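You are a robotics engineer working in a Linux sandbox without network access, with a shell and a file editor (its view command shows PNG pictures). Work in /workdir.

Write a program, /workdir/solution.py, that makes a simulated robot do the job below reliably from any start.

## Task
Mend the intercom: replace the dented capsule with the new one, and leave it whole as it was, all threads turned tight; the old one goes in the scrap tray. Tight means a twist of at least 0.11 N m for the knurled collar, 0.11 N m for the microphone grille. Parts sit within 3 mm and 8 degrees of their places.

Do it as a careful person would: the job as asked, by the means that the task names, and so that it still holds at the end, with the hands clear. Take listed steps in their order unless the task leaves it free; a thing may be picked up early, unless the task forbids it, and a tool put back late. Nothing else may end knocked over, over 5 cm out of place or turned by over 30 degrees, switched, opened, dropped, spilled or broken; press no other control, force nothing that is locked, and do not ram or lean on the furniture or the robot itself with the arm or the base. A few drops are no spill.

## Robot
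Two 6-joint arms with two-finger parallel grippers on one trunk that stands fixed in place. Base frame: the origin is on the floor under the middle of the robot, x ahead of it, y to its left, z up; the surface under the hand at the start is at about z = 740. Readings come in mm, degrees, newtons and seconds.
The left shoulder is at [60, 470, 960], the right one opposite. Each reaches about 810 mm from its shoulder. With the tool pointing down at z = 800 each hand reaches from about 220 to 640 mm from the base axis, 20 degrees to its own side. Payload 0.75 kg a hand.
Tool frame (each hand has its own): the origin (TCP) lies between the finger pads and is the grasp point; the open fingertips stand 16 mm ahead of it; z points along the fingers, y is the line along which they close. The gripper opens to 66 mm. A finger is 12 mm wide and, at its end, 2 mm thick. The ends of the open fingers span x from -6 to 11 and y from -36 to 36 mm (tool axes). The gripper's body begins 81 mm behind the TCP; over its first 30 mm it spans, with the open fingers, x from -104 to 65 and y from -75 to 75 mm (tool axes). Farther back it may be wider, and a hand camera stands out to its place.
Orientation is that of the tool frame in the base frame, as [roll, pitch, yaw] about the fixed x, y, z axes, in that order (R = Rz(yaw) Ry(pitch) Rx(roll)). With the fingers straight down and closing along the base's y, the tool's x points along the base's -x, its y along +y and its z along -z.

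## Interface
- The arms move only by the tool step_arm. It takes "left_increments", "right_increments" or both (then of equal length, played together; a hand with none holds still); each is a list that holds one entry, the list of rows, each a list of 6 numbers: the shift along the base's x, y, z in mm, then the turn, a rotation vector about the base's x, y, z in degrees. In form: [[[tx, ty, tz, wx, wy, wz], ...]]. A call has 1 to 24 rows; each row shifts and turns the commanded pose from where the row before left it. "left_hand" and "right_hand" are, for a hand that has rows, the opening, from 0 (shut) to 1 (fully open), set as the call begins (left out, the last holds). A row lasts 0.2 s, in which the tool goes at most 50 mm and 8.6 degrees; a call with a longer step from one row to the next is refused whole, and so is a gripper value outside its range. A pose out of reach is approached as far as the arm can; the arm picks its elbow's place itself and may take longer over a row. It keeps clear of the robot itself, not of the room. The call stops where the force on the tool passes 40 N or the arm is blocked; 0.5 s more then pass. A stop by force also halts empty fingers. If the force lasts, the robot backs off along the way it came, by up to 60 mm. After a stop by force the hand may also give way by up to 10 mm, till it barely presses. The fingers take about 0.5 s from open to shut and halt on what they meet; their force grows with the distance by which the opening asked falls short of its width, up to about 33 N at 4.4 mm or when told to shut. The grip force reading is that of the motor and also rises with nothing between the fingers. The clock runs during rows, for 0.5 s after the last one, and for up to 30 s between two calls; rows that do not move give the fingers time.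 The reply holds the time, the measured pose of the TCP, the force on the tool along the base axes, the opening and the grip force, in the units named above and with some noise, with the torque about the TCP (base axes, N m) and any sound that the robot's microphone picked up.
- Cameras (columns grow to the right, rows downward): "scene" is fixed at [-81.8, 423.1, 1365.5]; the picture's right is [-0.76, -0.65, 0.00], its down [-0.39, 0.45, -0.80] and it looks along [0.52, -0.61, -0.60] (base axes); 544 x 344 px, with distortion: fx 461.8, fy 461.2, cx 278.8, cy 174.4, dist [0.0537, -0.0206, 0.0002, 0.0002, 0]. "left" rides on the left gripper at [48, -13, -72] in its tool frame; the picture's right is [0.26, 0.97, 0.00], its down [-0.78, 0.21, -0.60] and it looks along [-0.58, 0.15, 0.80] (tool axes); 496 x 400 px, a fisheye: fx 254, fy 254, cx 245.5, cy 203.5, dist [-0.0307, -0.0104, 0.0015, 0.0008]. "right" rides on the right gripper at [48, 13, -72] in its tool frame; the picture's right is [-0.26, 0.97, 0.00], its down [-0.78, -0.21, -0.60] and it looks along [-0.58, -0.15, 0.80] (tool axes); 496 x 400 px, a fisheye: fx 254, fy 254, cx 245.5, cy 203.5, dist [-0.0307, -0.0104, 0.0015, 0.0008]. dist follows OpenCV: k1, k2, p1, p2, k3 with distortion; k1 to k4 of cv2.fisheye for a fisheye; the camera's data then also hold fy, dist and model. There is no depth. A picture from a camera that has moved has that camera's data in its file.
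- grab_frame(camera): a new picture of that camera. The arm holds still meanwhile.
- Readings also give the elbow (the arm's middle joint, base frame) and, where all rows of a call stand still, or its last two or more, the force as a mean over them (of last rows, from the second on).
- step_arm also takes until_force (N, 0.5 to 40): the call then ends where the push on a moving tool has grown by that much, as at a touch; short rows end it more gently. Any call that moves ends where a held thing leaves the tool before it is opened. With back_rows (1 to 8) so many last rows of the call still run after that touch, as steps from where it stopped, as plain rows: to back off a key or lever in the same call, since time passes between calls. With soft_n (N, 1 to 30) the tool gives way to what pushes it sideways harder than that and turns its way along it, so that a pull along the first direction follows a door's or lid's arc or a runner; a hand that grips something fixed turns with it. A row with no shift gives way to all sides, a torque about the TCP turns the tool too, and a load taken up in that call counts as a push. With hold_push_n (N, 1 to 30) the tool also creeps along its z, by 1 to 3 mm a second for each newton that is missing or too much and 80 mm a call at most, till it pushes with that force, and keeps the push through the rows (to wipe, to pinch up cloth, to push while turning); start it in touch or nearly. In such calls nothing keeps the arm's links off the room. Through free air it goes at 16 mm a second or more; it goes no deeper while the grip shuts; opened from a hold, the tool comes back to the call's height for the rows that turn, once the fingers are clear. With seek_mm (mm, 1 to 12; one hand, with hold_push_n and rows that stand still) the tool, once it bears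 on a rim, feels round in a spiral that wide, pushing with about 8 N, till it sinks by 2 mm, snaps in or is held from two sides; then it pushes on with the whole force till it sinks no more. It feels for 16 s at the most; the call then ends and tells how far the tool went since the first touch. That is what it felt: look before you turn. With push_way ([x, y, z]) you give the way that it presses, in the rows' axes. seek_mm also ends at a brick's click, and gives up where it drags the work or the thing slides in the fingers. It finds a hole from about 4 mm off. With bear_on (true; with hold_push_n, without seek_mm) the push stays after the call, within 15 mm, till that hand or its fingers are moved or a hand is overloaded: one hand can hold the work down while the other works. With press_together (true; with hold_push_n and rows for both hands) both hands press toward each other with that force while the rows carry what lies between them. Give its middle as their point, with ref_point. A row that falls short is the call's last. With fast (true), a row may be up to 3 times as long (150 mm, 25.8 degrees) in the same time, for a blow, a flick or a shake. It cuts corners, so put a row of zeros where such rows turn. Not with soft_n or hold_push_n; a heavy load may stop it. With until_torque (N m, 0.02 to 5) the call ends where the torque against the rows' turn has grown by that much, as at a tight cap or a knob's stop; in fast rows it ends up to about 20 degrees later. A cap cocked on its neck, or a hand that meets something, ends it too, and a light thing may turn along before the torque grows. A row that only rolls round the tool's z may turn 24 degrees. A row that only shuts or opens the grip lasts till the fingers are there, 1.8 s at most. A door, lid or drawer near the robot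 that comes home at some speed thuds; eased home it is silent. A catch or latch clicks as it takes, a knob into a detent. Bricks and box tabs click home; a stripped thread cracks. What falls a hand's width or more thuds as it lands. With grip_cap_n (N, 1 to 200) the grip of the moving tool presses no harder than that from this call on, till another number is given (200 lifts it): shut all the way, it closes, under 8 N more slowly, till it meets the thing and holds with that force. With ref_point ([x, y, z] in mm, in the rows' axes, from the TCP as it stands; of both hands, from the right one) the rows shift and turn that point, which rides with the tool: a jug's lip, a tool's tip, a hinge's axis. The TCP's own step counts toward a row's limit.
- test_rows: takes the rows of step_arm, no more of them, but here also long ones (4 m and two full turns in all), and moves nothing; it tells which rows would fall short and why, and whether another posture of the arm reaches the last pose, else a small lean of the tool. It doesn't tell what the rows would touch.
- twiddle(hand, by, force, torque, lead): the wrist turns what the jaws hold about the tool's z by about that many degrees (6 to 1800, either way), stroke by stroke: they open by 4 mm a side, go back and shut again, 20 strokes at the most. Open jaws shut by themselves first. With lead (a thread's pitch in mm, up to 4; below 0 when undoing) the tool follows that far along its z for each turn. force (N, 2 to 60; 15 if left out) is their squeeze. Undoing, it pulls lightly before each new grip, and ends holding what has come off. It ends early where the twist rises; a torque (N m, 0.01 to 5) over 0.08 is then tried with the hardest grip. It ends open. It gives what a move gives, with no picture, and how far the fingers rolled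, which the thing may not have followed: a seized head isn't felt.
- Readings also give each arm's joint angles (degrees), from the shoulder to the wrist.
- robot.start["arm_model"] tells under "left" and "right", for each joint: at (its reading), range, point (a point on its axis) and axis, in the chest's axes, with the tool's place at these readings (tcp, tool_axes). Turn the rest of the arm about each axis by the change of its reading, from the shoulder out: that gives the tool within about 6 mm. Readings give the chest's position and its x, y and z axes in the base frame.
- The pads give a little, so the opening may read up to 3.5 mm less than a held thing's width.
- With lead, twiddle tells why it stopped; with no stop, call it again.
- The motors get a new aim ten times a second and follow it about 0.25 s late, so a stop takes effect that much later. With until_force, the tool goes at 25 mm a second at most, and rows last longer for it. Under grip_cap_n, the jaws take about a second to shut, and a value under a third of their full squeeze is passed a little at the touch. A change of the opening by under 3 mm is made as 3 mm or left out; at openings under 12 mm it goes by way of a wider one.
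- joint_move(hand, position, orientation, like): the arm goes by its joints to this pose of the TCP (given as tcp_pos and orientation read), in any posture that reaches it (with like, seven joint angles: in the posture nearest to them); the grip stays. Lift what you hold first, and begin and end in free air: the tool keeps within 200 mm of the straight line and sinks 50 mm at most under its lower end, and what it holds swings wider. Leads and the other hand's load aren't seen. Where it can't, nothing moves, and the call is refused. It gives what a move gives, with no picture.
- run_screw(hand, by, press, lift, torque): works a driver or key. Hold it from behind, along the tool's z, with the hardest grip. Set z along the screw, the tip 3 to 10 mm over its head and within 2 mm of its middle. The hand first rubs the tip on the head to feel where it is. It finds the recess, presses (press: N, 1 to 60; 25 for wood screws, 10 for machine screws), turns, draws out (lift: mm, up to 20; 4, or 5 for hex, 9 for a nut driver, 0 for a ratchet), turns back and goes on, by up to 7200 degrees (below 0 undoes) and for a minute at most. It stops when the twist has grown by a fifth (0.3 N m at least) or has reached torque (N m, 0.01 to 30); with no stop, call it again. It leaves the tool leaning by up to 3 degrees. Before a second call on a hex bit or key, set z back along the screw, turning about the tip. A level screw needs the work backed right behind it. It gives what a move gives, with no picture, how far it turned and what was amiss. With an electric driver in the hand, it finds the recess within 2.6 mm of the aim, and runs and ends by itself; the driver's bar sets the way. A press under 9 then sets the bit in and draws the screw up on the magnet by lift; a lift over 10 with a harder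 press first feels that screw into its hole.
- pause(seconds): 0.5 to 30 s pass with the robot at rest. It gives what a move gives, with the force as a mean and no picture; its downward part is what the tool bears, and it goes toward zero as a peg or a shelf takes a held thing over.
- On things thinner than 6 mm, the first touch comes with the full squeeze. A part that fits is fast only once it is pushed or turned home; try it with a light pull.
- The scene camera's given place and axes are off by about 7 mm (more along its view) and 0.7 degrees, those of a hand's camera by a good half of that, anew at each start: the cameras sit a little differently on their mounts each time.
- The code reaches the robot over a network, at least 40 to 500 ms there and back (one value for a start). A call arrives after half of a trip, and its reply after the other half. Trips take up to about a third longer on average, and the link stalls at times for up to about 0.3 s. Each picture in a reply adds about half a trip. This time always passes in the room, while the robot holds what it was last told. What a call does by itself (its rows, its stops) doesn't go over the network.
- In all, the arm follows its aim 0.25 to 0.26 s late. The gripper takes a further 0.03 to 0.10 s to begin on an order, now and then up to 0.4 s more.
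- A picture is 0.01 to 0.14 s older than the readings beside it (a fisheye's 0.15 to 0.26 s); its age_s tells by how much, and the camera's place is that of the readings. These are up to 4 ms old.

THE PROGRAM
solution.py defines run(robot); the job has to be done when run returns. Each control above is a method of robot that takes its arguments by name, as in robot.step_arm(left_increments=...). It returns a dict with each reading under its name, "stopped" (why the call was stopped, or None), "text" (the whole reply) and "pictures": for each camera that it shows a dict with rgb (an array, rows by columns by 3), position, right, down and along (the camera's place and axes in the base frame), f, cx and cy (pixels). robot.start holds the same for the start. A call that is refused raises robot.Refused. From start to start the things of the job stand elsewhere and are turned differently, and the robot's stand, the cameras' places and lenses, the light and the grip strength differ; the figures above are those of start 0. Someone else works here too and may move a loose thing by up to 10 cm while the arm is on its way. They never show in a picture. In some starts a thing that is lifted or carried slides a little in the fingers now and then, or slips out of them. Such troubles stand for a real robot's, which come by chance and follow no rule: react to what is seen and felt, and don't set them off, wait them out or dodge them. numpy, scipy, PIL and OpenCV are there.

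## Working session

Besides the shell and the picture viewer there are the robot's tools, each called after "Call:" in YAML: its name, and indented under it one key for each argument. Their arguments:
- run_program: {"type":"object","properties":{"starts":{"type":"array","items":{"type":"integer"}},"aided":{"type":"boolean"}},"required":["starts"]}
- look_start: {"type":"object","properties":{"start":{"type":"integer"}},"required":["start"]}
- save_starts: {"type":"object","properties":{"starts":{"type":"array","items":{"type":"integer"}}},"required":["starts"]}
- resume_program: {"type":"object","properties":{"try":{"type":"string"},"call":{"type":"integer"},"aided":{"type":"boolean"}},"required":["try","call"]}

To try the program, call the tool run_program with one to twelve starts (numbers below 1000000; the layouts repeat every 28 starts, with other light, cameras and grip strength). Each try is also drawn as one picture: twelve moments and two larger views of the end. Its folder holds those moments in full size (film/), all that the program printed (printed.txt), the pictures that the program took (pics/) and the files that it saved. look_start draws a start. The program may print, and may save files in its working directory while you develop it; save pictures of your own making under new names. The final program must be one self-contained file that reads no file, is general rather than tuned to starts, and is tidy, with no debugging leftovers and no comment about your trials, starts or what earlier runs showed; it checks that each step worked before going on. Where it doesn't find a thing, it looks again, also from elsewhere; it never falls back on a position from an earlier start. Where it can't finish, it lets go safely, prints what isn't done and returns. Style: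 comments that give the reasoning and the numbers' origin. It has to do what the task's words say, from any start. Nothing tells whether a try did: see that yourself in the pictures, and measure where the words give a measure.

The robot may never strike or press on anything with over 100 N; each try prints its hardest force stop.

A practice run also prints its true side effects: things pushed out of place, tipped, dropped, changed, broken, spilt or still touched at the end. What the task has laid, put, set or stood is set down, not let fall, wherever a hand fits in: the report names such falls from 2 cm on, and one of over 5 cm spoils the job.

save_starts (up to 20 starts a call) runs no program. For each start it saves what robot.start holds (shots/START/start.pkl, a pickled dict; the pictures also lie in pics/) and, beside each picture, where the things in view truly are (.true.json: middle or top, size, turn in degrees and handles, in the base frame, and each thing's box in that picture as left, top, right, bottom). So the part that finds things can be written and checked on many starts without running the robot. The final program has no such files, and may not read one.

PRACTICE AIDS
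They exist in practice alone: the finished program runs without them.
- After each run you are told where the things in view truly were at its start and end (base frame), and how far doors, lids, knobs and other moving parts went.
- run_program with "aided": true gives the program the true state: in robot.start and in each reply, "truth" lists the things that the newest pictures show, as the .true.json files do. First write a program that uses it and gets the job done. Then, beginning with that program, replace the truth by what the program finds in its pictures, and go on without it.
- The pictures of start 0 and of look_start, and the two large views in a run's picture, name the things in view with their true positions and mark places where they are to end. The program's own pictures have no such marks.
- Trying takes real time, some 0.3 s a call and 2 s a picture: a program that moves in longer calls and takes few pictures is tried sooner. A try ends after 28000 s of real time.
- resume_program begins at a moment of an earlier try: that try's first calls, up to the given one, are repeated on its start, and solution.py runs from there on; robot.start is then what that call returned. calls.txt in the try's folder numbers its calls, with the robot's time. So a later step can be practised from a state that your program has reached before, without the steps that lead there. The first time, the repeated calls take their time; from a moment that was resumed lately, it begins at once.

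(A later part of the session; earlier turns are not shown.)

```bash
cd /workdir && ls dev tools && wc -l dev/p*.py && cat dev/p50_hand.py
```

```text
dev:
b1.py
b10.py
b11.py
b2.py
b3.py
b4.py
b5.py
b6.py
b7.py
b8.py
b9.py
dbg.py
e1.py
e2.py
e3.py
e4.py
e5.py
e6.py
e7.py
e8.py
e9.py
go.py
lib0.py
lib1.py
p00_head.py
p10_view.py
p15_mount.py
p20_shape.py
p25_parts.py
p30_arm.py
p40_scene.py
p50_hand.py
p60_job.py
x1.py
x10.py
x11.py
x12.py
x13.py
x14.py
x15.py
x2.py
x3.py
x4.py
x5.py
x6.py
x7.py
x8.py
x9.py
xlib.py

tools:
an1.py
an2.py
an3.py
an4.py
an5.py
an6.py
an7.py
an8.py
cam.py
cr.py
cr2.py
dr.py
ed.py
ev.py
fing.pkl
fing.py
fing2.py
fing3.py
kin.py
lg.sh
lib.py
mk.py
mont.py
mv.py
pr.sh
prof.py
sink.py
sit.py
sm.py
t1.py
t10.py
t11.py
t12.py
t13.py
t14.py
t15.py
t16.py
t2.py
t3.py
t4.py
t5.py
t6.py
t7.py
t8.py
t9.py
    62 dev/p00_head.py
   140 dev/p10_view.py
    90 dev/p15_mount.py
   245 dev/p20_shape.py
    48 dev/p25_parts.py
   327 dev/p30_arm.py
    93 dev/p40_scene.py
   421 dev/p50_hand.py
   536 dev/p60_job.py
  1962 total
# ---------------------------------------------------------------- handling things

PAD = 11.       # the pads take a part this far ahead of the TCP, 5 mm from their tips
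NEAR = 300.     # nearer than this to the trunk's axis, a leaning hand would meet the robot itself
SWEEP = 120.    # the radius that the gripper's body sweeps as it rolls
MATCH = 0.46    # a fit on the right thing scores over 0.55, one on something else under 0.45
SURE = 0.53     # so much is asked where the thing may well not be there
LEANS = (-60, 36)       # beyond these, the gripper's body meets the table before the fingers do
BODY = np.array([(x, y, z) for x in np.linspace(-104, 65, 8) for y in np.linspace(-75, 75, 7) for z in (-81, -111)]
                + [(x, y, z) for x in (-45, 0, 45) for y in (-45, 0, 45) for z in (-140, -170, -200)]
                + [(x, y, -66) for x in (35, 60) for y in (-26, 0, 26)])       # the gripper, the wrist and the camera


def pose(yaw, lean=0.):
    """Tool axes with the fingers closing level. With lean > 0, the hand lies toward yaw with its camera on top."""
    return turn(UP * yaw) @ turn(Y * lean) @ DOWN


class Hand:
    """The working hand among the things on the table; it takes them, carries them and sets them down."""

    def __init__(self, robot):
        self.arm, self.idle = Arm(robot, 'right'), Arm(robot, 'left')
        self.on = [OLD, RING, COLLAR, FILTER, GRILLE]       # the parts on the stand
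        self.loose = {}                                     # the others, each as it was last seen
        self.held = None                                    # the body in the fingers, in tool axes
        self.foot = self.table = self.tray = None           # the stand's foot, and what the survey finds
        self.touched = False                                # whether the hand may have moved the stand unseen
        self.tries, self.dice = 0, np.random.default_rng(0)     # failed tries of this step; they vary the next

    @property
    def holding(self):
        return self.held.stack[0][0] if self.held else None

    def mic(self):
        return Body(BARE + [(part, part.seat) for part in self.on], self.foot)

    def bodies(self, but=None):
        return [body for part, body in self.loose.items() if part is not but]

    def on_table(self, body):
        return body.moved(np.eye(3), UP * (self.table.z - body.lowest()))

    # ------------------------------------------------------------ planning

    def crowding(self, p, R, opening, target=None, arm=None):
        """A cost for the hand coming near the table, the leaflet or a thing, or the arm being stretched."""
        fingers = np.array([(x, side * min(opening / 2 + out, 75), z) for side in (-1, 1) for x, out, z in
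                            ((10, 3, 16), (-3, 3, 14), (15, 17, -20), (-10, 17, -20), (-22, 28, -40), (30, 30, -45))])
        columns = [(b.middle, norm([b.radius, b.height / 2 * norm(b.axis[:2])]), 2 * b.middle[2] - b.lowest())
                   for b in self.bodies(target)]
        if target is not STAND:
            columns += [(self.foot, 25, self.foot[2] + self.mic().height), (self.foot, 56, self.foot[2] + 11)]
        wrist, shoulder = p - TOOL * R[:, 2], (arm or self.arm).shoulder
        # The hand comes and goes over 50 mm, upward or back along the tool.
        cost = 5 * max(max(norm(wrist + way - shoulder) for way in (0 * UP, 50 * UP, -50 * R[:, 2])) - REACH, 0) ** 2
        cost += max(NEAR - 40 - norm(flat(wrist)), 0) ** 2
        forearm = wrist + np.arange(0, 250, 25)[:, None] * unit(shoulder - wrist) - 30 * UP
        # The wanted gaps cover the error of a place seen from afar (about 10 mm) and of the tool's lean.
        for points, wanted in ((fingers @ R.T + p, 10), (forearm, 20), (BODY @ R.T + p, 25)):
            gaps = [self.table.off_leaflet(points)]
            gaps += [np.maximum(np.linalg.norm(flat(points - at), axis=1) - r, points[:, 2] - top) for at, r, top in columns]
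            cost += sum(max(wanted - gap.min(), 0) ** 2 for gap in gaps)
            columns.append((self.tray[0], 75, self.table.z + 12))       # only the fingers may go into the tray
        floor = self.table.z + 8 * ~self.table.at(self.table.free, points)      # the board is 8 mm thick
        return cost + max((floor + 14 - points[:, 2]).max(), 0) ** 2

    def choose(self, options, opening, target=None):
        """Takes options as (cost, pose, poses that are to follow); gives the pose of the best that has room and is in reach."""
        ranked = []
        for cost, *poses in options:
            crowding = [self.crowding(p, R, opening, target) for p, R in poses]
            if max(crowding) < 400:     # that leaves the gripper's body a gap of 5 mm
                ranked.append((cost + sum(crowding) + 20 * self.tries * self.dice.random(), poses))
        for _, poses in sorted(ranked, key=lambda option: option[0])[:300]:
            if all(self.arm.reaches(p, R) for p, R in poses):
                return poses[0]
        raise Trouble('there is no room for the hand')

    def yaws(self, p):
        """All yaws, each with a small cost for leaving the one in which the lean was measured."""
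        return [(abs(off) / 15, self.arm.bearing(p) + off) for off in range(-150, 151, 15)]

    def spots(self, room, reach=530.):
        """Free places on the mat within this reach, nearest to the microphone first."""
        points = GRID[::3, ::3][self.table.room[::3, ::3] > room] + UP * self.table.z
        away = lambda p: np.linalg.norm(flat(points - p), axis=1)
        good = ((away(self.arm.shoulder) > 330) & (away(self.arm.shoulder) < reach) & (away(0 * UP) > NEAR)
                & (away(self.foot) > 75 + room) & (away(self.tray[0]) > 80 + room)
                & (self.table.off_leaflet(points) > 30 + room) & (self.table.off_leaflet(points + 190 * UP) > SWEEP))
        for body in self.bodies():
            good &= away(body.middle) > 45 + room
        return points[good][np.argsort(away(self.foot)[good])]

    def resting_at(self, spot, R):
        """The TCP at which the held part, with the tool turned so, rests on a spot."""
        hanging = self.held.moved(R, 0 * UP)
        return spot - flat(hanging.middle) - UP * hanging.lowest()

    # ------------------------------------------------------------ moving and looking

    def safe_height(self):
        """At this height of the TCP, fingers and load pass 15 mm over the tallest thing."""
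        hang = max(norm(self.held.foot), norm(self.held.at(self.held.height))) if self.held else 0
        return self.foot[2] + self.mic().height + 15 + max(hang, 25)

    def detour(self, start, goal):
        """The waypoints, none or one, that take the gripper round the leaflet's corner on the shoulder's side."""
        def gap(*points):
            return min(self.table.off_leaflet(np.linspace(a, b, 20) + 81 * UP).min() for a, b in zip(points, points[1:]))

        wanted = min(SWEEP, gap(start, start), gap(goal, goal)) - 5
        if gap(start, goal) > wanted:
            return []
        inward = unit(flat(self.arm.shoulder - (start + goal) / 2))
        vias = [np.maximum(start + share * (goal - start) + out * inward, [NEAR - 40, -np.inf, 0])
                for out in range(20, 200, 20) for share in (0.5, 0.3, 0.7)]
        return [max(vias, key=lambda via: min(gap(start, via, goal), wanted))]

    def rise(self, pace=35., **options):
        if self.arm.p[2] < self.safe_height() - 3:
            self.arm.go(self.arm.drawn_in(flat(self.arm.p) + UP * self.safe_height(), self.arm.R), pace=pace, **options)

    def travel(self, p, R):
        """Goes up, across and down."""
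        arm = self.arm
        if norm(flat(p - arm.p)) > 25 or angle(R[:, 2], arm.R[:, 2]) > 10:
            self.rise()
            over = arm.drawn_in(flat(p) + UP * max(self.safe_height(), p[2]), R)
            for via in self.detour(arm.p, over) if self.table else []:
                arm.go(via, pose(arm.bearing(via) - arm.side * arm.q[5]))
            arm.go(over, R)
        elif angle(R[:, 0], arm.R[:, 0]) > 10:
            arm.go(flat(arm.p) + UP * max(arm.p[2], p[2]), R)
        arm.go(p, R, pace=20)

    def look_down(self, p, height, yaw=0., ahead=-15.):
        """A picture of a place, so far ahead of the fingers, or from as near as the arm and the leaflet allow."""
        R, back = pose(self.arm.bearing(p) + yaw), unit(flat(self.arm.shoulder - p))
        p = flat(p) + ahead * R[:, 0] + UP * (self.foot[2] + height)
        for _ in range(60):
            if norm(p + UP * TOOL - self.arm.shoulder) < REACH - 10 and (
                    self.table is None or self.table.off_leaflet(np.r_[BODY, [16 * UP]] @ R.T + p).min() > 30):
                break
            p = p + 5 * back
        self.travel(np.maximum(p, [NEAR - 40, -np.inf, 0]), R)
        return self.arm.look()

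    def see(self, view, body, radius, tilt=0.5):
        """The body as this picture shows it, within radius mm of where it should be."""
        others = [self.held.moved(*view.tool)] if self.held else []
        # Heights are read right to 4 mm with the tool upright, and to 16 mm with it leaning far.
        depth = min(radius, 4 + 14 * norm(view.tool[0][:2, 2]))
        seen = fit(view, search(view, body, radius, depth, tilt=tilt, others=others), tilt=tilt, others=others)
        # A short search can't stray to another thing, and from close by little of the paint may be in sight.
        if seen.match < MATCH - 0.08 * (radius < 7) and seen.support < 0.9:
            raise Lost(body.stack[0][0])
        return seen

    def see_mic(self, view, radius):
        """Updates the stand's place. The work is at its top, so any error of lean is left to its foot."""
        seen = self.see(view, self.mic(), radius, 2.)
        self.foot, self.touched = seen.at(seen.height - 10) - UP * (seen.height - 10), False
        return self.mic()

    def sitting(self, view, part):
        """How far over its seat a part sits on the stand; None if it is not there."""
        rest = [Body(BARE + [(other, other.seat) for other in self.on if other is not part], self.foot)]
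        seen = max((fit(view, Body(part, self.foot + UP * height), (0.3, 0.3, 3), 0.5, rest, (3, 2, 1.5))
                    for height in range(part.seat, part.entry + 4, 2)), key=lambda body: body.match)
        self.note = 'sit', part.name, seen.foot - self.foot - UP * part.seat, seen.support, seen.match
        # The sum is over 1.1 for a part that is there, and under 0.95 on what lies beneath it.
        return seen.foot[2] - self.foot[2] - part.seat if seen.support + seen.match > 1.02 else None

    def inspect(self, stack, place):
        """The body that lies at this place, if it is one of this kind. Its pose shows best from near by and aslant."""
        # The hand stands back to the side on which it has most room.
        def room(yaw):
            p = flat(place) + 50 * pose(self.arm.bearing(place) + yaw)[:, 0]
            return min(p[0] - NEAR, 0) + min(norm(flat(p - self.foot)) - 170, 0) - abs(yaw) / 10

        found = []
        for yaw in sorted(range(-120, 121, 60), key=room)[:2:-1]:
            near = norm(flat(place - self.foot)) < 190
            view = self.look_down(place, max(110, near * (self.mic().height + 15)), yaw, 50)
            seen = find(view, stack, self.table.z, lambda p: norm(flat(p - place)) < 50, [self.mic()], self.perch(place))
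            found += [body for body in seen if body.match > SURE and self.table.off_leaflet(body.middle) > body.radius - 15]
            # One that has tipped over, or is far from the picture's middle, gets a second look.
            if found and found[0].axis[2] > 0.9 and norm(flat(found[0].middle - place)) < 20:
                break
            place = found[0].middle if found else place
        return max(found, key=lambda body: body.match, default=None)

    def perch(self, place):
        """How high over the mat a thing may lie here: the stand's foot, the board and the tray raise it."""
        return 6. if self.table.at(self.table.room, place) > 15 and norm(flat(place - self.foot)) > 70 else 20.

    def locate(self, part, near):
        """Looks for a loose part round a place, and then farther out."""
        stack, tried = self.loose[part].stack if part in self.loose else part, []

        def allowed(p):
            return (self.table.at(self.table.mat, p) and self.table.off_leaflet(p) > -5 and norm(flat(p - self.foot)) > 35
                    and all(norm(flat(p - body.middle)) > body.radius + 8 for body in self.bodies(part) + tried))

        self.arm.grip(OPEN)
        for offset in ((0, 0), (100, 0), (-100, 0), (0, -150), (0, 150), (-120, -150), (-120, 150), (0, -300), (0, 300)):
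            view = self.look_down(near + turn(UP * self.arm.bearing(near))[:, :2] @ offset, 165)
            for body in find(view, stack, self.table.z, allowed, [self.mic()], 20.):
                if body.match > MATCH and allowed(body.middle):
                    tried.append(body)
                    seen = self.inspect(stack, body.middle)
                    if seen:
                        self.loose[part] = seen
                        return
        raise Trouble(f'the {part.name} is nowhere to be seen')

    # ------------------------------------------------------------ taking and letting go

    def close_in(self, body, grip, x, R, see, backs=(50, 12, 0)):
        """Brings the open fingers round a body, looking at it from these distances on the way."""
        for count, back in enumerate(backs + backs[-1:] * 4):
            goal = body.at(grip) - R @ [x, 0, PAD + back]
            # After the last distance, it is corrected till the miss is within the noise of a picture, or later thrice that.
            miss = norm((goal - self.arm.p) * [1, 1, 0.6]) / (1.6 if back else 0.8)
            if count >= len(backs) and miss < (1 if count < len(backs) + 2 else 3):
                return body
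            if back > 30 and count == 0:
                self.travel(goal, R)
            else:
                self.arm.settle(goal, R, within=1.2 if back else 0.6)
            body = see(self.arm.look(), body, 22 if back > 30 else 4)
        raise Trouble('the fingers do not get to their place')

    def shut(self, part, body):
        """Shuts the fingers on a body, softly first so as not to knock it over."""
        arm = self.arm
        held = body.moved(arm.R.T, -arm.R.T @ arm.p)
        for _ in range(5):      # under a light squeeze the fingers may take longer than the call
            width = arm.width
            arm.grip(part.shut, min(part.force, 6))
            if arm.width < 2 * body.radius + 1 and (not part.shut or arm.width > width - 1):
                break
        arm.grip(part.shut, part.force)
        # The pads bring it to the middle between them.
        self.held, arm.heard = Body(held.stack, held.foot * [1, 0, 1], held.axis * [1, 0, 1]), ''
        self.check_grip()

    def check_grip(self):
        """Every part is over 19 mm thick, and the opening reads 3.5 mm low at most.

        The robot's word that a thing has left the tool is not relied on: it says so too when foam yields.
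        """
        if self.arm.width < 14:
            raise Lost(self.forget())

    def forget(self):
        """Books the held part as lost, somewhere under the hand."""
        part, where = self.holding, self.held.moved(self.arm.R, self.arm.p)
        self.held = None
        if part not in self.on:
            self.loose[part] = self.on_table(Body(where.stack, where.foot))
        return part

    def check_held(self, view):
        """Measures where the part sits in the fingers, in which it may have slid, or swung about the pads."""
        self.check_grip()
        part, view = self.holding, copy(view)
        # The work is done in tool axes, stretched so that a squashed part is round again.
        squash = np.array([1, min((self.arm.width + 0.7) / (2 * part.radius), 1) if part.shut else 1, 1])
        view.R, view.t = squash[:, None] * self.arm.mount.R, self.arm.mount.t / squash

        def best(swings, radius, tilt):
            guesses = [self.held.moved(E, PAD * UP - E @ (PAD * UP)) for E in (turn(Y * a) for a in swings)]
            return max((search(view, guess, radius, 0, (4, 0.3, 4), (0.1, tilt, 0.1), plane=Y) for guess in guesses),
                       key=lambda body: body.support + body.match)

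        seen, swung, axis = best([0], 2, 0.1), best([-24, -12, 0, 12, 24], 9, 5), self.held.axis
        self.note = seen, swung, self.held
        # A free fit of the lean is only good to 2 degrees, so it must be clearly better, and clearly different.
        if swung.support > seen.support + 0.12:
            if angle(swung.axis, axis) > 4:
                seen, axis = swung, swung.axis
            else:
                seen = fit(view, Body(seen.stack, swung.middle - axis * seen.height / 2, axis), (4, 0.3, 4), 0.1, (), (2, 1.5))
        if seen.match > MATCH - 0.1:
            self.held = Body(seen.stack, seen.foot * [1, 0, 1], axis * [1, 0, 1])
        elif painted(view, self.held.coat(view)) < 0.1 and part.shut:      # these fingers don't close on the loss
            raise Lost(self.forget())

    def held_lean(self):
        """By how much the held part leans when the tool is upright, counted as in pose."""
        return float(np.degrees(np.arctan2(-self.held.axis[0], -self.held.axis[2])))

    def let_go(self, back=45.):
        arm, where = self.arm, self.held.moved(self.arm.R, self.arm.p)
        arm.relax()
        arm.grip(self.holding.opening)
        self.held = None
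        if back:
            arm.go(arm.p - back * arm.R[:, 2], pace=8)
        return where

    def pick(self, part, carrier=None, wanted=0.):
        """Takes a loose part from the table, or from the carrier that it sits on, with the hand leaning as wanted.

        One that does not stand upright is taken with the hand leaning toward its top, as far as
        there is room, so that it can be set down more upright.
        """
        owner = carrier or part
        body = self.loose[owner]
        grip = dict(body.stack)[part] + part.grip
        tipped = angle(body.axis, UP)
        if tipped < 30:
            body = Body(body.stack, body.foot)
            ways = [(cost + 20 * abs(lean - wanted), pose(yaw, lean))
                    for cost, yaw in self.yaws(body.foot) for lean in (0, -15, -30, -45)]
        elif tipped > 150:
            ways = [(cost + 100 * (lean < 1), pose(yaw, lean))
                    for cost, yaw in self.yaws(body.foot) for lean in (LEANS[1], 0, -20, -40)]
        else:
            # To reach farther, the hand may also lean round the part's axis, till the lower finger nears the table.
            most = np.degrees(np.arcsin(max(body.radius - 9, 0) / (part.opening / 2 + 3)))
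            ways = [(100 * (flip or tipped - lean + LEANS[0] > part.slant - 4) + abs(lean - LEANS[1] * (not flip)) + 5 * abs(side),
                     turn(side * unit(flat(body.axis))) @ pose(heading(body.axis) + 180 * flip, lean))
                    for flip in (False, True) for lean in range(LEANS[1], -45, -9) for side in (0, most, -most)]
        _, R = self.choose([(cost, (body.at(grip) - R @ [part.x, 0, PAD], R)) for cost, R in ways], part.opening, owner)
        self.arm.grip(part.opening)
        tilt = 0.2 if tipped < 30 and R[2, 2] < -0.99 else 3.
        # Where fingertips or gripper come within 5 mm of the table, the last of the way is felt.
        felt, x = tilt > 1 or grip < 8, part.x if tilt < 1 else 1.
        body = self.close_in(body, grip, x, R, partial(self.see, tilt=tilt), (50, 22, 10) if felt else (50, 12, 0))
        if felt and self.arm.feel(body.at(grip) - R @ [x, 0, PAD], R):
            self.arm.relax()
        if carrier:
            self.loose[carrier], body = Body(carrier, body.foot), Body(part, body.at(grip - part.grip), body.axis)
        else:
            del self.loose[part]
        self.shut(part, body)
        self.arm.go(self.arm.p + 30 * UP, pace=3 if carrier else 8)
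        self.check_held(self.arm.look())

    def settings(self, tipped, slant):
        """Options to let the held part go within slant degrees of being so far tipped; lying, it must be fit to be righted."""
        part, wanted, options = self.holding, wrap(tipped - self.held_lean()), []
        easy = abs(wanted) < 20 and not tipped
        leans = {float(np.clip(wanted, LEANS[0] + spare, LEANS[1])) for spare in (1, 4, 7, 10)}
        for rank, spot in enumerate(self.spots(40)[:120:4] if easy else self.spots(40, 560)[::8]):
            for cost, yaw in self.yaws(spot)[::2]:
                for lean in [lean for lean in sorted(leans) if abs(lean - wanted) < slant]:
                    R = pose(yaw, lean)
                    poses = [(self.resting_at(spot, R), R)]
                    if tipped:
                        laid = self.held.moved(R, poses[0][0])
                        R = pose(heading(laid.axis) if abs(tipped) < 180 else yaw, LEANS[1])
                        poses.append((laid.at(part.grip) - R @ [part.x, 0, PAD], R))
                    # A lying part may roll a little, so it is best where it has room.
                    cost_of_spot = 2 * rank if easy else max(80 - self.table.at(self.table.room, spot), 0)
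                    options.append((cost + cost_of_spot + 100 * ((lean - wanted) / slant) ** 2, *poses))
        return options

    def set_down(self):
        """Sets the held part on a free place: upright, or else on its side, or else on its head."""
        part = self.holding
        side = angle(resting(self.held.stack, 0)[-1].axis, UP)
        for tipped, slant in ((0, part.slant), (side, 20), (-side, 20), (180, part.slant)):
            with suppress(Trouble):
                p, R = self.choose(self.settings(tipped, slant), part.opening)
                break
        else:
            raise Trouble(f'there is no room to set the {part.name} down')
        self.lower_at(p, R, 8 if R[2, 2] < -0.94 and not tipped else 16)
        self.loose[part] = self.on_table(self.let_go())

    def lower_at(self, p, R, doubt):
        """Lowers the held part till it touches, within doubt mm of the TCP's being at p."""
        self.travel(p + UP * (doubt + 15), R)
        before = self.held.moved(R, p).lowest()
        self.check_held(self.arm.look())
        p = p + UP * (before - self.held.moved(R, p).lowest())
        self.arm.settle(p + UP * doubt, R, within=1.5)
        for _ in range(3):      # friction can feign a touch, so one that comes early is tried again
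            self.arm.feel(p - UP * (3 if self.holding.shut else doubt), R)
            if self.arm.p[2] < p[2] + doubt / 2:
                break

    def stand_up(self, part):
        """Ends with the part standing upright on the table."""
        for _ in range(6):
            if not self.held:
                if angle(self.loose[part].axis, UP) < 30:
                    return
                self.pick(part)
            self.set_down()
            self.review(part)
        raise Trouble(f'the {part.name} does not stay upright')

    def review(self, part):
        """Looks how a loose part lies, and searches for it if it is gone."""
        body = self.loose[part]
        self.arm.grip(OPEN)
        seen = self.inspect(body.stack, body.middle)
        if not seen:
            self.locate(part, body.middle)
        elif abs(body.axis[2]) < 0.5 and seen.axis @ body.axis < -0.7:
            # Lying, its two ends may look alike; it has not turned over since it was laid.
            self.loose[part] = Body(seen.stack, seen.at(seen.height), -seen.axis)
        else:
            self.loose[part] = seen

    def fetch(self, part):
        """Ends with the part in the fingers, upright and in line with the tool."""
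        for _ in range(5):
            if not self.held:
                self.pick(part)
            if abs(self.held_lean()) < 6:
                return
            self.stand_up(part)
        raise Trouble(f'the {part.name} could not be taken upright')
```

```bash
cd /workdir && cat dev/p60_job.py
```

```text
# ---------------------------------------------------------------- the job

TABLE = 740.        # the table's height as the task gives it; the microphone's foot then tells it better
WORK = 562.         # the farthest from the shoulder at which an upright tool can rise over the microphone
FAR = 700.          # the farthest at which a hand that leans by 30 degrees sets a thing in the tray
NECK = 50.          # the height at which the stand itself is taken
TRIES = 8           # of each step
CREEP = 4.5         # the pads creep down under a push; on the collar, 7 mm would bring them onto the stand
TIGHT = 0.21        # N m over the running twist: 0.11 is asked, and the wrist's friction varies by 0.06


class Job(Hand):
    """The steps of the repair."""

    def __init__(self, robot):
        super().__init__(robot)
        self.views = self.home = None       # the survey's pictures; the microphone's own place and turn
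        self.tight = {COLLAR, GRILLE}
        self.turned = dict.fromkeys(self.tight, 720.)       # degrees by which each is screwed on: two turns when tight

    def survey(self):
        """Finds the microphone, measures the arm against it, and maps the table."""
        arm = self.arm
        self.idle.sync()
        self.idle.rest()
        arm.wake()
        views, found, stack = [], [], BARE + [(GRILLE, GRILLE.seat)]
        # From 270 mm up, the first three pictures cover the table; the others are for a second try.
        for count, place in enumerate(((370, -400), (370, -170), (310, 10), (430, -250), (280, -250), (250, 0))):
            arm.go([*place, TABLE + 270], DOWN)
            views.append(arm.look())
            found += [body for body in find_mic(views[-1], stack, TABLE) if body.match > 0.7]
            if found and count >= 2:
                break
        else:
            raise Trouble('the microphone is nowhere to be seen')
        self.foot = max(found, key=lambda body: body.match).foot
        self.measure_arm()
        self.map_table(views)
        self.home = self.foot, self.button()

    def measure_arm(self):
        """Measures slack and lean. The microphone stands upright, so what lean it seems to have is the tool's."""
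        arm = self.arm
        self.look_down(self.foot, 200)
        arm.measure_slack()
        for height, radius in ((200, 35), (160, 8), (150, 3)):
            view = self.look_down(self.foot, height)
            seen = self.see(view, self.mic(), radius, 3.)
            fix, p = swing(seen.axis, UP), view.tool[1]
            arm.tilt = turn(UP * arm.bearing(p)).T @ turn_of(fix @ arm.lean(p))
            self.foot = p + fix @ (seen.foot - p)

    def map_table(self, views):
        """Places the survey pictures anew, now that the lean is known, and finds the flat things."""
        arm, errors, weights = self.arm, [], []
        views = [arm.placed(view) for view in views]
        # The bearing at which they show the microphone tells how far the tool is turned about the vertical.
        for view in views:
            seen, p = search(view, self.mic(), 25, tilt=1), view.tool[1]
            if seen.match > 0.6:
                errors.append(wrap(heading(self.foot - p) - heading(view.on_plane(view.project(seen.foot), self.foot) - p)))
                weights.append(norm(flat(self.foot - p)) ** 2)
        arm.tilt = turn_of(turn(UP * np.dot(errors, weights) / (sum(weights) + 60 ** 2)) @ turn(arm.tilt))
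        self.views = [arm.placed(view) for view in views]
        self.table = Table(self.views, self.foot)
        self.tray = find_slab(self.views, 'red', (120, 90), self.table.z + 12)[1:]

    def button(self):
        """The bearing of the stand's button, which tells how the stand is turned."""
        for yaw in (0, 120, -120):
            view = self.look_down(self.foot, 160, yaw)
            bearing = button_bearing(view, self.see_mic(view, 15).foot)
            if bearing is not None:
                return bearing
        raise Trouble('the button of the microphone is not to be seen')

    def find_new(self):
        """The new capsule is on its green board or beside it. It gets righted before anything is opened."""
        if NEW not in self.loose and not self.held:
            self.locate(NEW, find_slab(self.views, 'green', (80, 80), self.table.z + 8)[1])
        self.stand_up(NEW)

    # ------------------------------------------------------------ at the microphone

    def close_on_mic(self, height, x, R, backs):
        return self.close_in(self.mic(), height, x, R, lambda view, _, radius: self.see_mic(view, radius), backs)

    def drag(self, goal, degrees=0.):
        """Slides and turns the closed microphone, held by its neck: that is too low to tip it, and loosens nothing."""
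        arm = self.arm
        far = max(self.foot, goal, key=lambda p: norm(p - arm.shoulder))
        poses = [(lean, pose(arm.bearing(far), -lean)) for lean in range(0, 41, 5)]
        _, R = self.choose([(lean, (far + NECK * UP - PAD * R[:, 2], R)) for lean, R in poses], OPEN, STAND)
        arm.grip(OPEN)
        self.close_on_mic(NECK + 0., 3, R, (110, 70, 35, 0))
        self.touched = True
        arm.grip(0, 6)
        arm.grip(0)
        arm.go(arm.p + flat(goal - self.foot), turn(UP * np.clip(degrees, -90, 90)) @ arm.R, pace=3, spin=4, learn=0.)
        self.foot = flat(goal) + UP * self.foot[2]
        arm.relax()
        arm.grip(OPEN)
        arm.go(arm.p - 100 * arm.R[:, 2], pace=8)
        self.see_mic(self.look_down(self.foot, 170), 20)

    def draw_near(self):
        """Brings a microphone that stands too far out within reach; it is put back in the end."""
        for _ in range(3):
            out = flat(self.foot - self.arm.shoulder)
            if norm(out) < WORK:
                return
            self.drag(self.foot - unit(out) * (norm(out) - WORK + 12))
        raise Trouble('the microphone stays out of reach')

    def put_back(self):
        for _ in range(4):
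            turned = wrap(self.home[1] - self.button())
            if norm(flat(self.home[0] - self.foot)) < 15 and abs(turned) < 12:
                return
            self.drag(self.home[0], turned)
        raise Trouble('the microphone does not stay where it stood')

    def grasp(self, part, roll=0., near=False, up=0.):
        """Takes hold of a part on the stand, up mm over its seat, with the last joint at this angle."""
        arm = self.arm
        arm.grip(part.opening)
        if near:
            arm.roll(roll - arm.q[5])
        mic = self.close_on_mic(part.seat + up + part.grip, part.x, pose(arm.bearing(self.foot) - roll),
                                (0,) if near else (max(50, part.height - part.grip + 30), 12, 0))
        stack = [(OLD, 0), (RING, RING.seat - OLD.seat)] if part is OLD else part
        self.touched = True
        self.shut(part, Body(stack, mic.at(part.seat + up)))

    def lift_off(self):
        """Lifts the held part clear if it is free.

        Friction in the joints hides the microphone's weight, so the picture has to tell whether
        the hand has risen from the stand or taken it along.
        """
        arm, start, foot, on = self.arm, self.arm.p, self.foot, self.on
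        arm.go(start + 11 * UP, pace=2, learn=0.)
        for degrees in (-12, 12):       # a twist frees what only binds by friction
            arm.rock(degrees * UP, arm.aim[0] + arm.aim[1] @ self.held.foot)
        self.check_grip()
        self.on = [part for part in on if part not in dict(self.held.stack)]
        view = arm.look()
        others = [self.held.moved(*view.tool)]
        seen = max((search(view, self.mic().moved(np.eye(3), share * (arm.p - start)), 3, tilt=2, others=others)
                    for share in (0, 0.5, 1)), key=lambda body: body.support)
        self.note = arm.p[2] - start[2], seen.foot[2] - foot[2], seen.support
        if (arm.p - start)[2] - (seen.foot - foot)[2] < 3.5:
            self.on = on
            arm.go(start, pace=2, learn=0.)
            return False
        arm.go(flat(start) + UP * (foot[2] + self.mic().height + 12 + self.held.foot[2]), pace=5)
        view = arm.look()
        self.check_held(view)
        self.see_mic(view, 4)
        return True

    def loosen(self):
        """Undoes a tight thread. The stand alone holds only about 0.2 N m on the mat; pressing on it adds to that."""
        arm = self.arm
        start = arm.p, arm.R_read
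        for load in (10, 18, 26):
            arm.push(-load, start)
            arm.roll(-60)
            if self.twist(4) > -0.14 or arm.p[2] < start[0][2] - CREEP:
                break
        arm.push(0, start)

    def unscrew(self, part):
        """Turns it off in strokes, and tries a lift after each once the thread should be at its end."""
        arm = self.arm
        for stroke in range(8):
            self.grasp(part, ROLL, stroke > 0)
            if part in self.tight:
                self.loosen()
                self.tight.remove(part)
            arm.roll(-ROLL - arm.q[5])
            self.turned[part] = max(self.turned[part] - 2 * ROLL, 0)
            if not self.turned[part] and self.lift_off():
                return
            self.let_go(0)
        self.tight.add(part)        # the stand has turned along
        raise Trouble(f'the {part.name} does not come off')

    def pull(self):
        """Works the old capsule loose by rocking it under a pull. A pull alone would lift the whole microphone."""
        arm = self.arm
        self.grasp(OLD)
        start = arm.p, arm.R_read
        for force, size in ((4, 2), (4, 3), (7, 3), (7, 4), (7, 5)):
            arm.push(force, start)
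            axis, pivot, now = arm.R[:, 0], arm.aim[0] - 26 * UP, 0
            for goal in (size, -size) * 3:
                if 'pop' not in arm.heard:
                    arm.rock(axis * (goal - now), pivot)
                    now = goal
            arm.rock(axis * -now, pivot)
            if 'pop' in arm.heard:
                break
        if not self.lift_off():
            raise Trouble('the dented capsule does not come out')

    def take_off(self, part):
        """The ring comes off on the old capsule, where it keeps its shape and is easy to take again."""
        if part in self.on:
            if part is OLD:
                self.pull()
            elif part is FILTER:
                self.grasp(part)
                if not self.lift_off():
                    raise Trouble('the pop filter does not come off')
            else:
                self.unscrew(part)
        if self.held:
            self.set_down()

    def lower_on(self, part, aside):
        """Centres the held part over the stand by sight, but for `aside`, and lowers it; tells if it got to its place."""
        arm, top = self.arm, self.mic().height

        def over(height):
            return self.foot + aside + UP * height - R @ self.held.foot

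        for gap in (25, 10, 3, 3):
            R = pose(arm.bearing(self.foot), -self.held_lean())
            if gap > 20:
                self.travel(over(top + gap), R)
            else:
                arm.settle(over(top + gap), R, 1.2 if gap > 5 else 0.5, self.held.foot)
            view = arm.look()
            self.check_held(view)
            self.see_mic(view, 22 if gap > 20 else 3)
        self.touched = True
        # The tool strays by 2 mm or more on a long way down, so it is centred again just over the close fit.
        if part.entry < top - 2 and self.work_down(over(part.entry + 3), R):
            arm.settle(over(part.entry + 3), R, 0.5, self.held.foot)
        # Heights at a touch are good to about 1 mm.
        return self.work_down(over(part.seat + part.thread + 1.8), R, 4.3 if part.shut else 8)

    def work_down(self, p, R, beyond=0.):
        """Lowers the held part to a place, and on till it touches, by so many mm at most; tells if it got there.

        Where it catches on a rim, it is stirred under a light push, each time in a wider circle.
        """
        arm = self.arm
        for radius in (0.5, 2.5, 4, None):
            touched = arm.feel(p - UP * beyond, R, 2.)
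            self.note = 'short', arm.p[2] - p[2] + 1.8
            if touched and radius and arm.p[2] > p[2]:
                arm.push(-5, (p, arm.lean(p).T @ R))
                arm.stir(radius)
                self.note = 'stirred', arm.p[2] - p[2] + 1.8
            self.check_grip()
            if not touched or arm.p[2] < p[2]:
                return True
        return False

    def press_home(self):
        """Presses harder step by step till the capsule snaps in. The robot itself stops at 40 N."""
        arm = self.arm
        # Pads that hold its 26 mm flange, not its 20 mm body, would meet the socket before it is home.
        if self.held and (arm.width > 22.5 or self.tries):
            self.let_go(0)
        if not self.held:
            self.grasp(NEW, up=2)
        start = arm.p, arm.R_read
        for force in range(10, 43, 4):
            if arm.push(-force, start) or 'snap' in arm.heard:
                break
        arm.relax()
        # Without the sound, a light pull has to tell.
        if 'snap' not in arm.heard and self.lift_off():
            raise Trouble('the new capsule does not snap in')

    def put_on(self, part):
        """Sets a part on the stand and looks whether it sits in its place."""
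        arm = self.arm
        if part not in self.on:
            if part is RING and self.holding is not RING and RING not in self.loose:
                self.stand_up(OLD)
                self.pick(RING, OLD)
            else:
                self.fetch(part)
            # Where sight is off by a little, it is so each time: later tries aim 1 mm to each side.
            for aside in (0 * X, 0 * X, X, Y, -X, -Y):
                if self.lower_on(part, aside):
                    break
                arm.go(flat(arm.p) + UP * (self.foot[2] + self.mic().height + 12 + self.held.foot[2]), pace=5, learn=0.)
            else:
                raise Trouble(f'the {part.name} does not go on')
            self.on.append(part)
        if part is NEW:
            self.press_home()
        for _ in range(3):
            if self.held:
                self.let_go()
            up = self.seat_gap(part)
            if part is RING or up < part.thread + 3:       # the collar takes the ring along to its seat
                return
            self.grasp(part, up=up)
            arm.feel(arm.p - UP * (up + 3), arm.R)
        raise Trouble(f'the {part.name} does not sit in its place')

    def seat_gap(self, part):
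        view = self.look_down(self.foot, self.mic().height + 30)
        self.see_mic(view, 6)
        up = self.sitting(view, part)
        if up is None:
            self.on.remove(part)
            self.loose[part] = self.on_table(Body(part, self.foot))
            raise Lost(part)
        return up

    def twist(self, count):
        """The torque against tightening, as a mean: one reading has a noise of 0.025 N m."""
        readings = [self.arm.torque[2]]
        for _ in range(count - 1):
            self.arm.send([self.arm.aim])
            readings.append(self.arm.torque[2])
        return float(np.mean(readings))

    def tighten(self, part):
        """Screws it down in steps, reading the twist after each.

        Once it is seated, the twist rises over 20 to 40 degrees, and then the thread is at its end.
        """
        arm, running, firm = self.arm, [], 0
        for stroke in range(8):
            self.grasp(part, -ROLL, stroke > 0)
            step, lowest = 15., arm.p[2] - CREEP
            arm.push(-14)       # keeps the stand from turning along below 0.4 N m
            while arm.q[5] < ROLL and arm.p[2] > lowest:
                arm.roll(step)
                self.turned[part] += step
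                self.check_grip()
                base = np.clip(np.median(running or [0.05]), 0, 0.08)
                twist = self.twist(1)
                if twist > base + 0.08:
                    twist = self.twist(6)
                else:
                    running.append(twist)
                # If the stand slides after all, the twist stays level; 0.16 N m is then enough.
                firm = firm + step if twist > base + 0.16 else 0
                if twist > base + TIGHT or firm > 35:
                    self.tight.add(part)
                    self.let_go()
                    return
                step = float(np.clip((base + TIGHT - twist) / 0.012, 4, 15))
            self.let_go(0)
        raise Trouble(f'the {part.name} does not get tight')

    def screw_on(self, part):
        """A thread that gets tight in under half of its two turns has gone on cocked."""
        if part not in self.on:
            self.turned[part] = 0.
            self.tight.discard(part)
        self.put_on(part)
        if part not in self.tight:
            self.tighten(part)
        if self.turned[part] < 360:
            self.take_off(part)
            raise Trouble(f'the {part.name} went on cocked')
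        self.seat_gap(part)

    # ------------------------------------------------------------ the scrap tray

    def reaching(self, arm, spot, most):
        """Ways to set the held part on a spot, as (cost, pose), with the hand leaning out by so much at most."""
        turns = [(off, lean) for off in (-60, -30, -15, 0, 15, 30, 60) for lean in range(0, most + 1, 10)]
        return [(lean + abs(off) / 5, (self.resting_at(spot, R), R))
                for off, lean in turns for R in [pose(arm.bearing(spot) + off, -lean)]]

    def over_tray(self):
        """A pose that sets the held capsule on the tray's floor, which is 4 mm thick."""
        middle, yaw = self.tray
        return self.choose([(cost + 1.5 * norm([x, y]), way) for x in (-20, 0, 20) for y in (-10, 0, 10)
                            for cost, way in self.reaching(self.arm, middle + turn(UP * yaw) @ [x, y, -8], 40)], OLD.opening)

    def pass_on(self):
        """Sets the old capsule down where the other hand has room for it, and goes on with that one."""
        arm, options = self.arm, []
        if self.held or norm(flat(self.loose[OLD].middle - self.idle.shoulder)) > WORK:
            if not self.held:
                self.stand_up(OLD)
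                self.pick(OLD, wanted=-15)      # then it is near enough upright with the hand leaning by 0 to 30 degrees
            spots = self.spots(30, FAR - 20)
            for spot in spots[np.argsort(np.linalg.norm(spots - self.idle.shoulder, axis=1))][:150:3]:
                taking = min(cost + self.crowding(*way, OLD.opening, arm=self.idle) for cost, way in self.reaching(self.idle, spot, 30))
                options += [(cost + taking + 3 * angle(way[1] @ self.held.axis, UP), way) for cost, way in self.reaching(arm, spot, 30)]
            self.lower_at(*self.choose(options, OLD.opening), 14)
            self.loose[OLD] = self.on_table(self.let_go())
        self.clear()
        arm.rest()
        self.arm, self.idle = self.idle, arm
        self.arm.wake()
        self.measure_arm()
        self.review(OLD)

    def see_tray(self, view):
        share, *tray = find_slab([view], 'red', (120, 90), self.table.z + 12)
        self.note = 'tray', share, tray[0] - self.tray[0]
        if share > 0.4:     # it scores about 0.9 in plain view, the button or a drawing under 0.2
            self.tray = tray
        return share > 0.4

    def in_tray(self, point):
        return bool((np.abs((point - self.tray[0]) @ turn(UP * self.tray[1]))[:2] < (55, 40)).all())

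    def scrap(self):
        if norm(flat(self.tray[0] - self.arm.shoulder)) > max(FAR, norm(flat(self.tray[0] - self.idle.shoulder))):
            self.pass_on()
        if not any(self.see_tray(self.look_down(self.tray[0] + [x, y, 0], 220))
                   for x, y in ((0, 0), (0, -120), (0, 120), (-120, 0))):
            raise Trouble('the scrap tray is nowhere to be seen')
        if not self.held:
            if self.in_tray(self.loose[OLD].middle):
                return
            self.pick(OLD)
        # A leaning tool is read differently, so the tray is measured once more from that pose.
        p, R = self.over_tray()
        self.travel(p - 70 * R[:, 2] + 30 * UP, R)
        if not self.see_tray(self.arm.look()):
            raise Trouble('the scrap tray is not where it was')
        self.lower_at(*self.over_tray(), 16)
        self.loose[OLD] = self.let_go(60)
        found = find(self.arm.look(), OLD, self.table.z + 4, self.in_tray)
        self.note = 'scrapped', *[x for b in found[:1] for x in (b.middle, b.match)]
        if not found or found[0].match < MATCH:
            raise Trouble('the dented capsule is not to be seen in the tray')

    # ------------------------------------------------------------ the whole

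    def steps(self):
        return ([('survey the table', self.survey), ('find the new capsule', self.find_new),
                 ('bring the microphone within reach', self.draw_near)]
                + [(f'take off the {part.name}', partial(self.take_off, part)) for part in (GRILLE, FILTER, COLLAR, OLD)]
                + [(f'put on the {part.name}', partial(self.screw_on if part.thread else self.put_on, part))
                   for part in (NEW, RING, COLLAR, FILTER, GRILLE)]
                + [('leave the microphone in its place', self.put_back), ('scrap the dented capsule', self.scrap)])

    def clear(self):
        """Lets go of what is fast on the stand, and lifts the hand over everything."""
        arm = self.arm
        arm.sag, arm.slack = arm.usual
        arm.relax()
        if self.holding in self.on:
            self.let_go(0)
        if self.held:
            self.rise(6, learn=0.)
            with suppress(Lost):
                self.check_held(arm.look())
        if not self.held and arm.width < 35:
            arm.grip(45)
        self.rise(6, learn=0.)

    def next_parts(self):
        """The parts that fit on the stand as it is now; one that has slipped may have fallen there."""
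        return [part for layer in STACKING[len(self.on):][:1] for part in layer]

    def find_again(self):
        """Finds the microphone; if someone else has moved it, its new place is the one to leave it in."""
        stacks = [self.mic().stack] + [self.mic().stack + [(part, part.seat)] for part in self.next_parts()]
        for offset in ((0, 0), (0, -110), (0, 110), (-110, 0), (110, 0)):
            view = self.look_down(self.foot + [*offset, 0], 210)
            found = [body for stack in stacks for body in find_mic(view, stack, self.table.z) if body.match > 0.6]
            if found:
                foot, self.foot = self.foot, max(found, key=lambda body: body.match).foot
                if norm(self.foot - foot) > 20 and not self.touched:
                    self.home = self.foot, self.button()
                return
        raise Trouble('the microphone is nowhere to be seen')

    def book_if_on(self, view, part):
        """Books a loose part as being on the stand, if the picture shows it there."""
        before, self.on = self.on, self.on + [shape for shape, _ in self.loose[part].stack]
        with suppress(Lost):
            self.see_mic(view, 15)
            if self.sitting(view, part) is not None:
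                del self.loose[part]
                return True
        self.on = before
        return False

    def take_stock(self):
        """After a mishap, looks where everything is."""
        self.clear()
        self.arm.sync()
        self.find_again()
        if self.held:
            return
        view = self.look_down(self.foot, 140, 60 * (self.tries % 3 - 1))
        if not any(self.book_if_on(view, part) for part in self.next_parts() if part in self.loose):
            self.see_mic(view, 15)
        for part in list(self.loose):
            self.review(part)

    def attempt(self, step):
        """Each step starts from whatever state it finds, so it can be tried again after a mishap."""
        for self.tries in range(TRIES):
            try:
                if self.tries and self.table:
                    self.take_stock()
                return step()
            except (Trouble, self.arm.robot.Refused) as trouble:
                if self.tries == TRIES - 1:
                    raise
                print(f'Trying again, since {trouble}.')

    def withdraw(self):
        """Sets down what is still held, and leaves the hand over everything."""
        self.clear()
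        if self.held:
            self.set_down()
            self.clear()


def run(robot):
    job = Job(robot)
    steps = job.steps()
    try:
        while steps:
            job.attempt(steps[0][1])
            del steps[0]
        print('The intercom is mended.')
    except (Trouble, robot.Refused) as trouble:
        print(f'Giving up, since {trouble}. Not done: {"; ".join(name for name, _ in steps)}.')
    try:
        if job.table:
            job.attempt(job.withdraw)
    except (Trouble, robot.Refused) as trouble:
        print(f'The hand could not be withdrawn, since {trouble}.')
```

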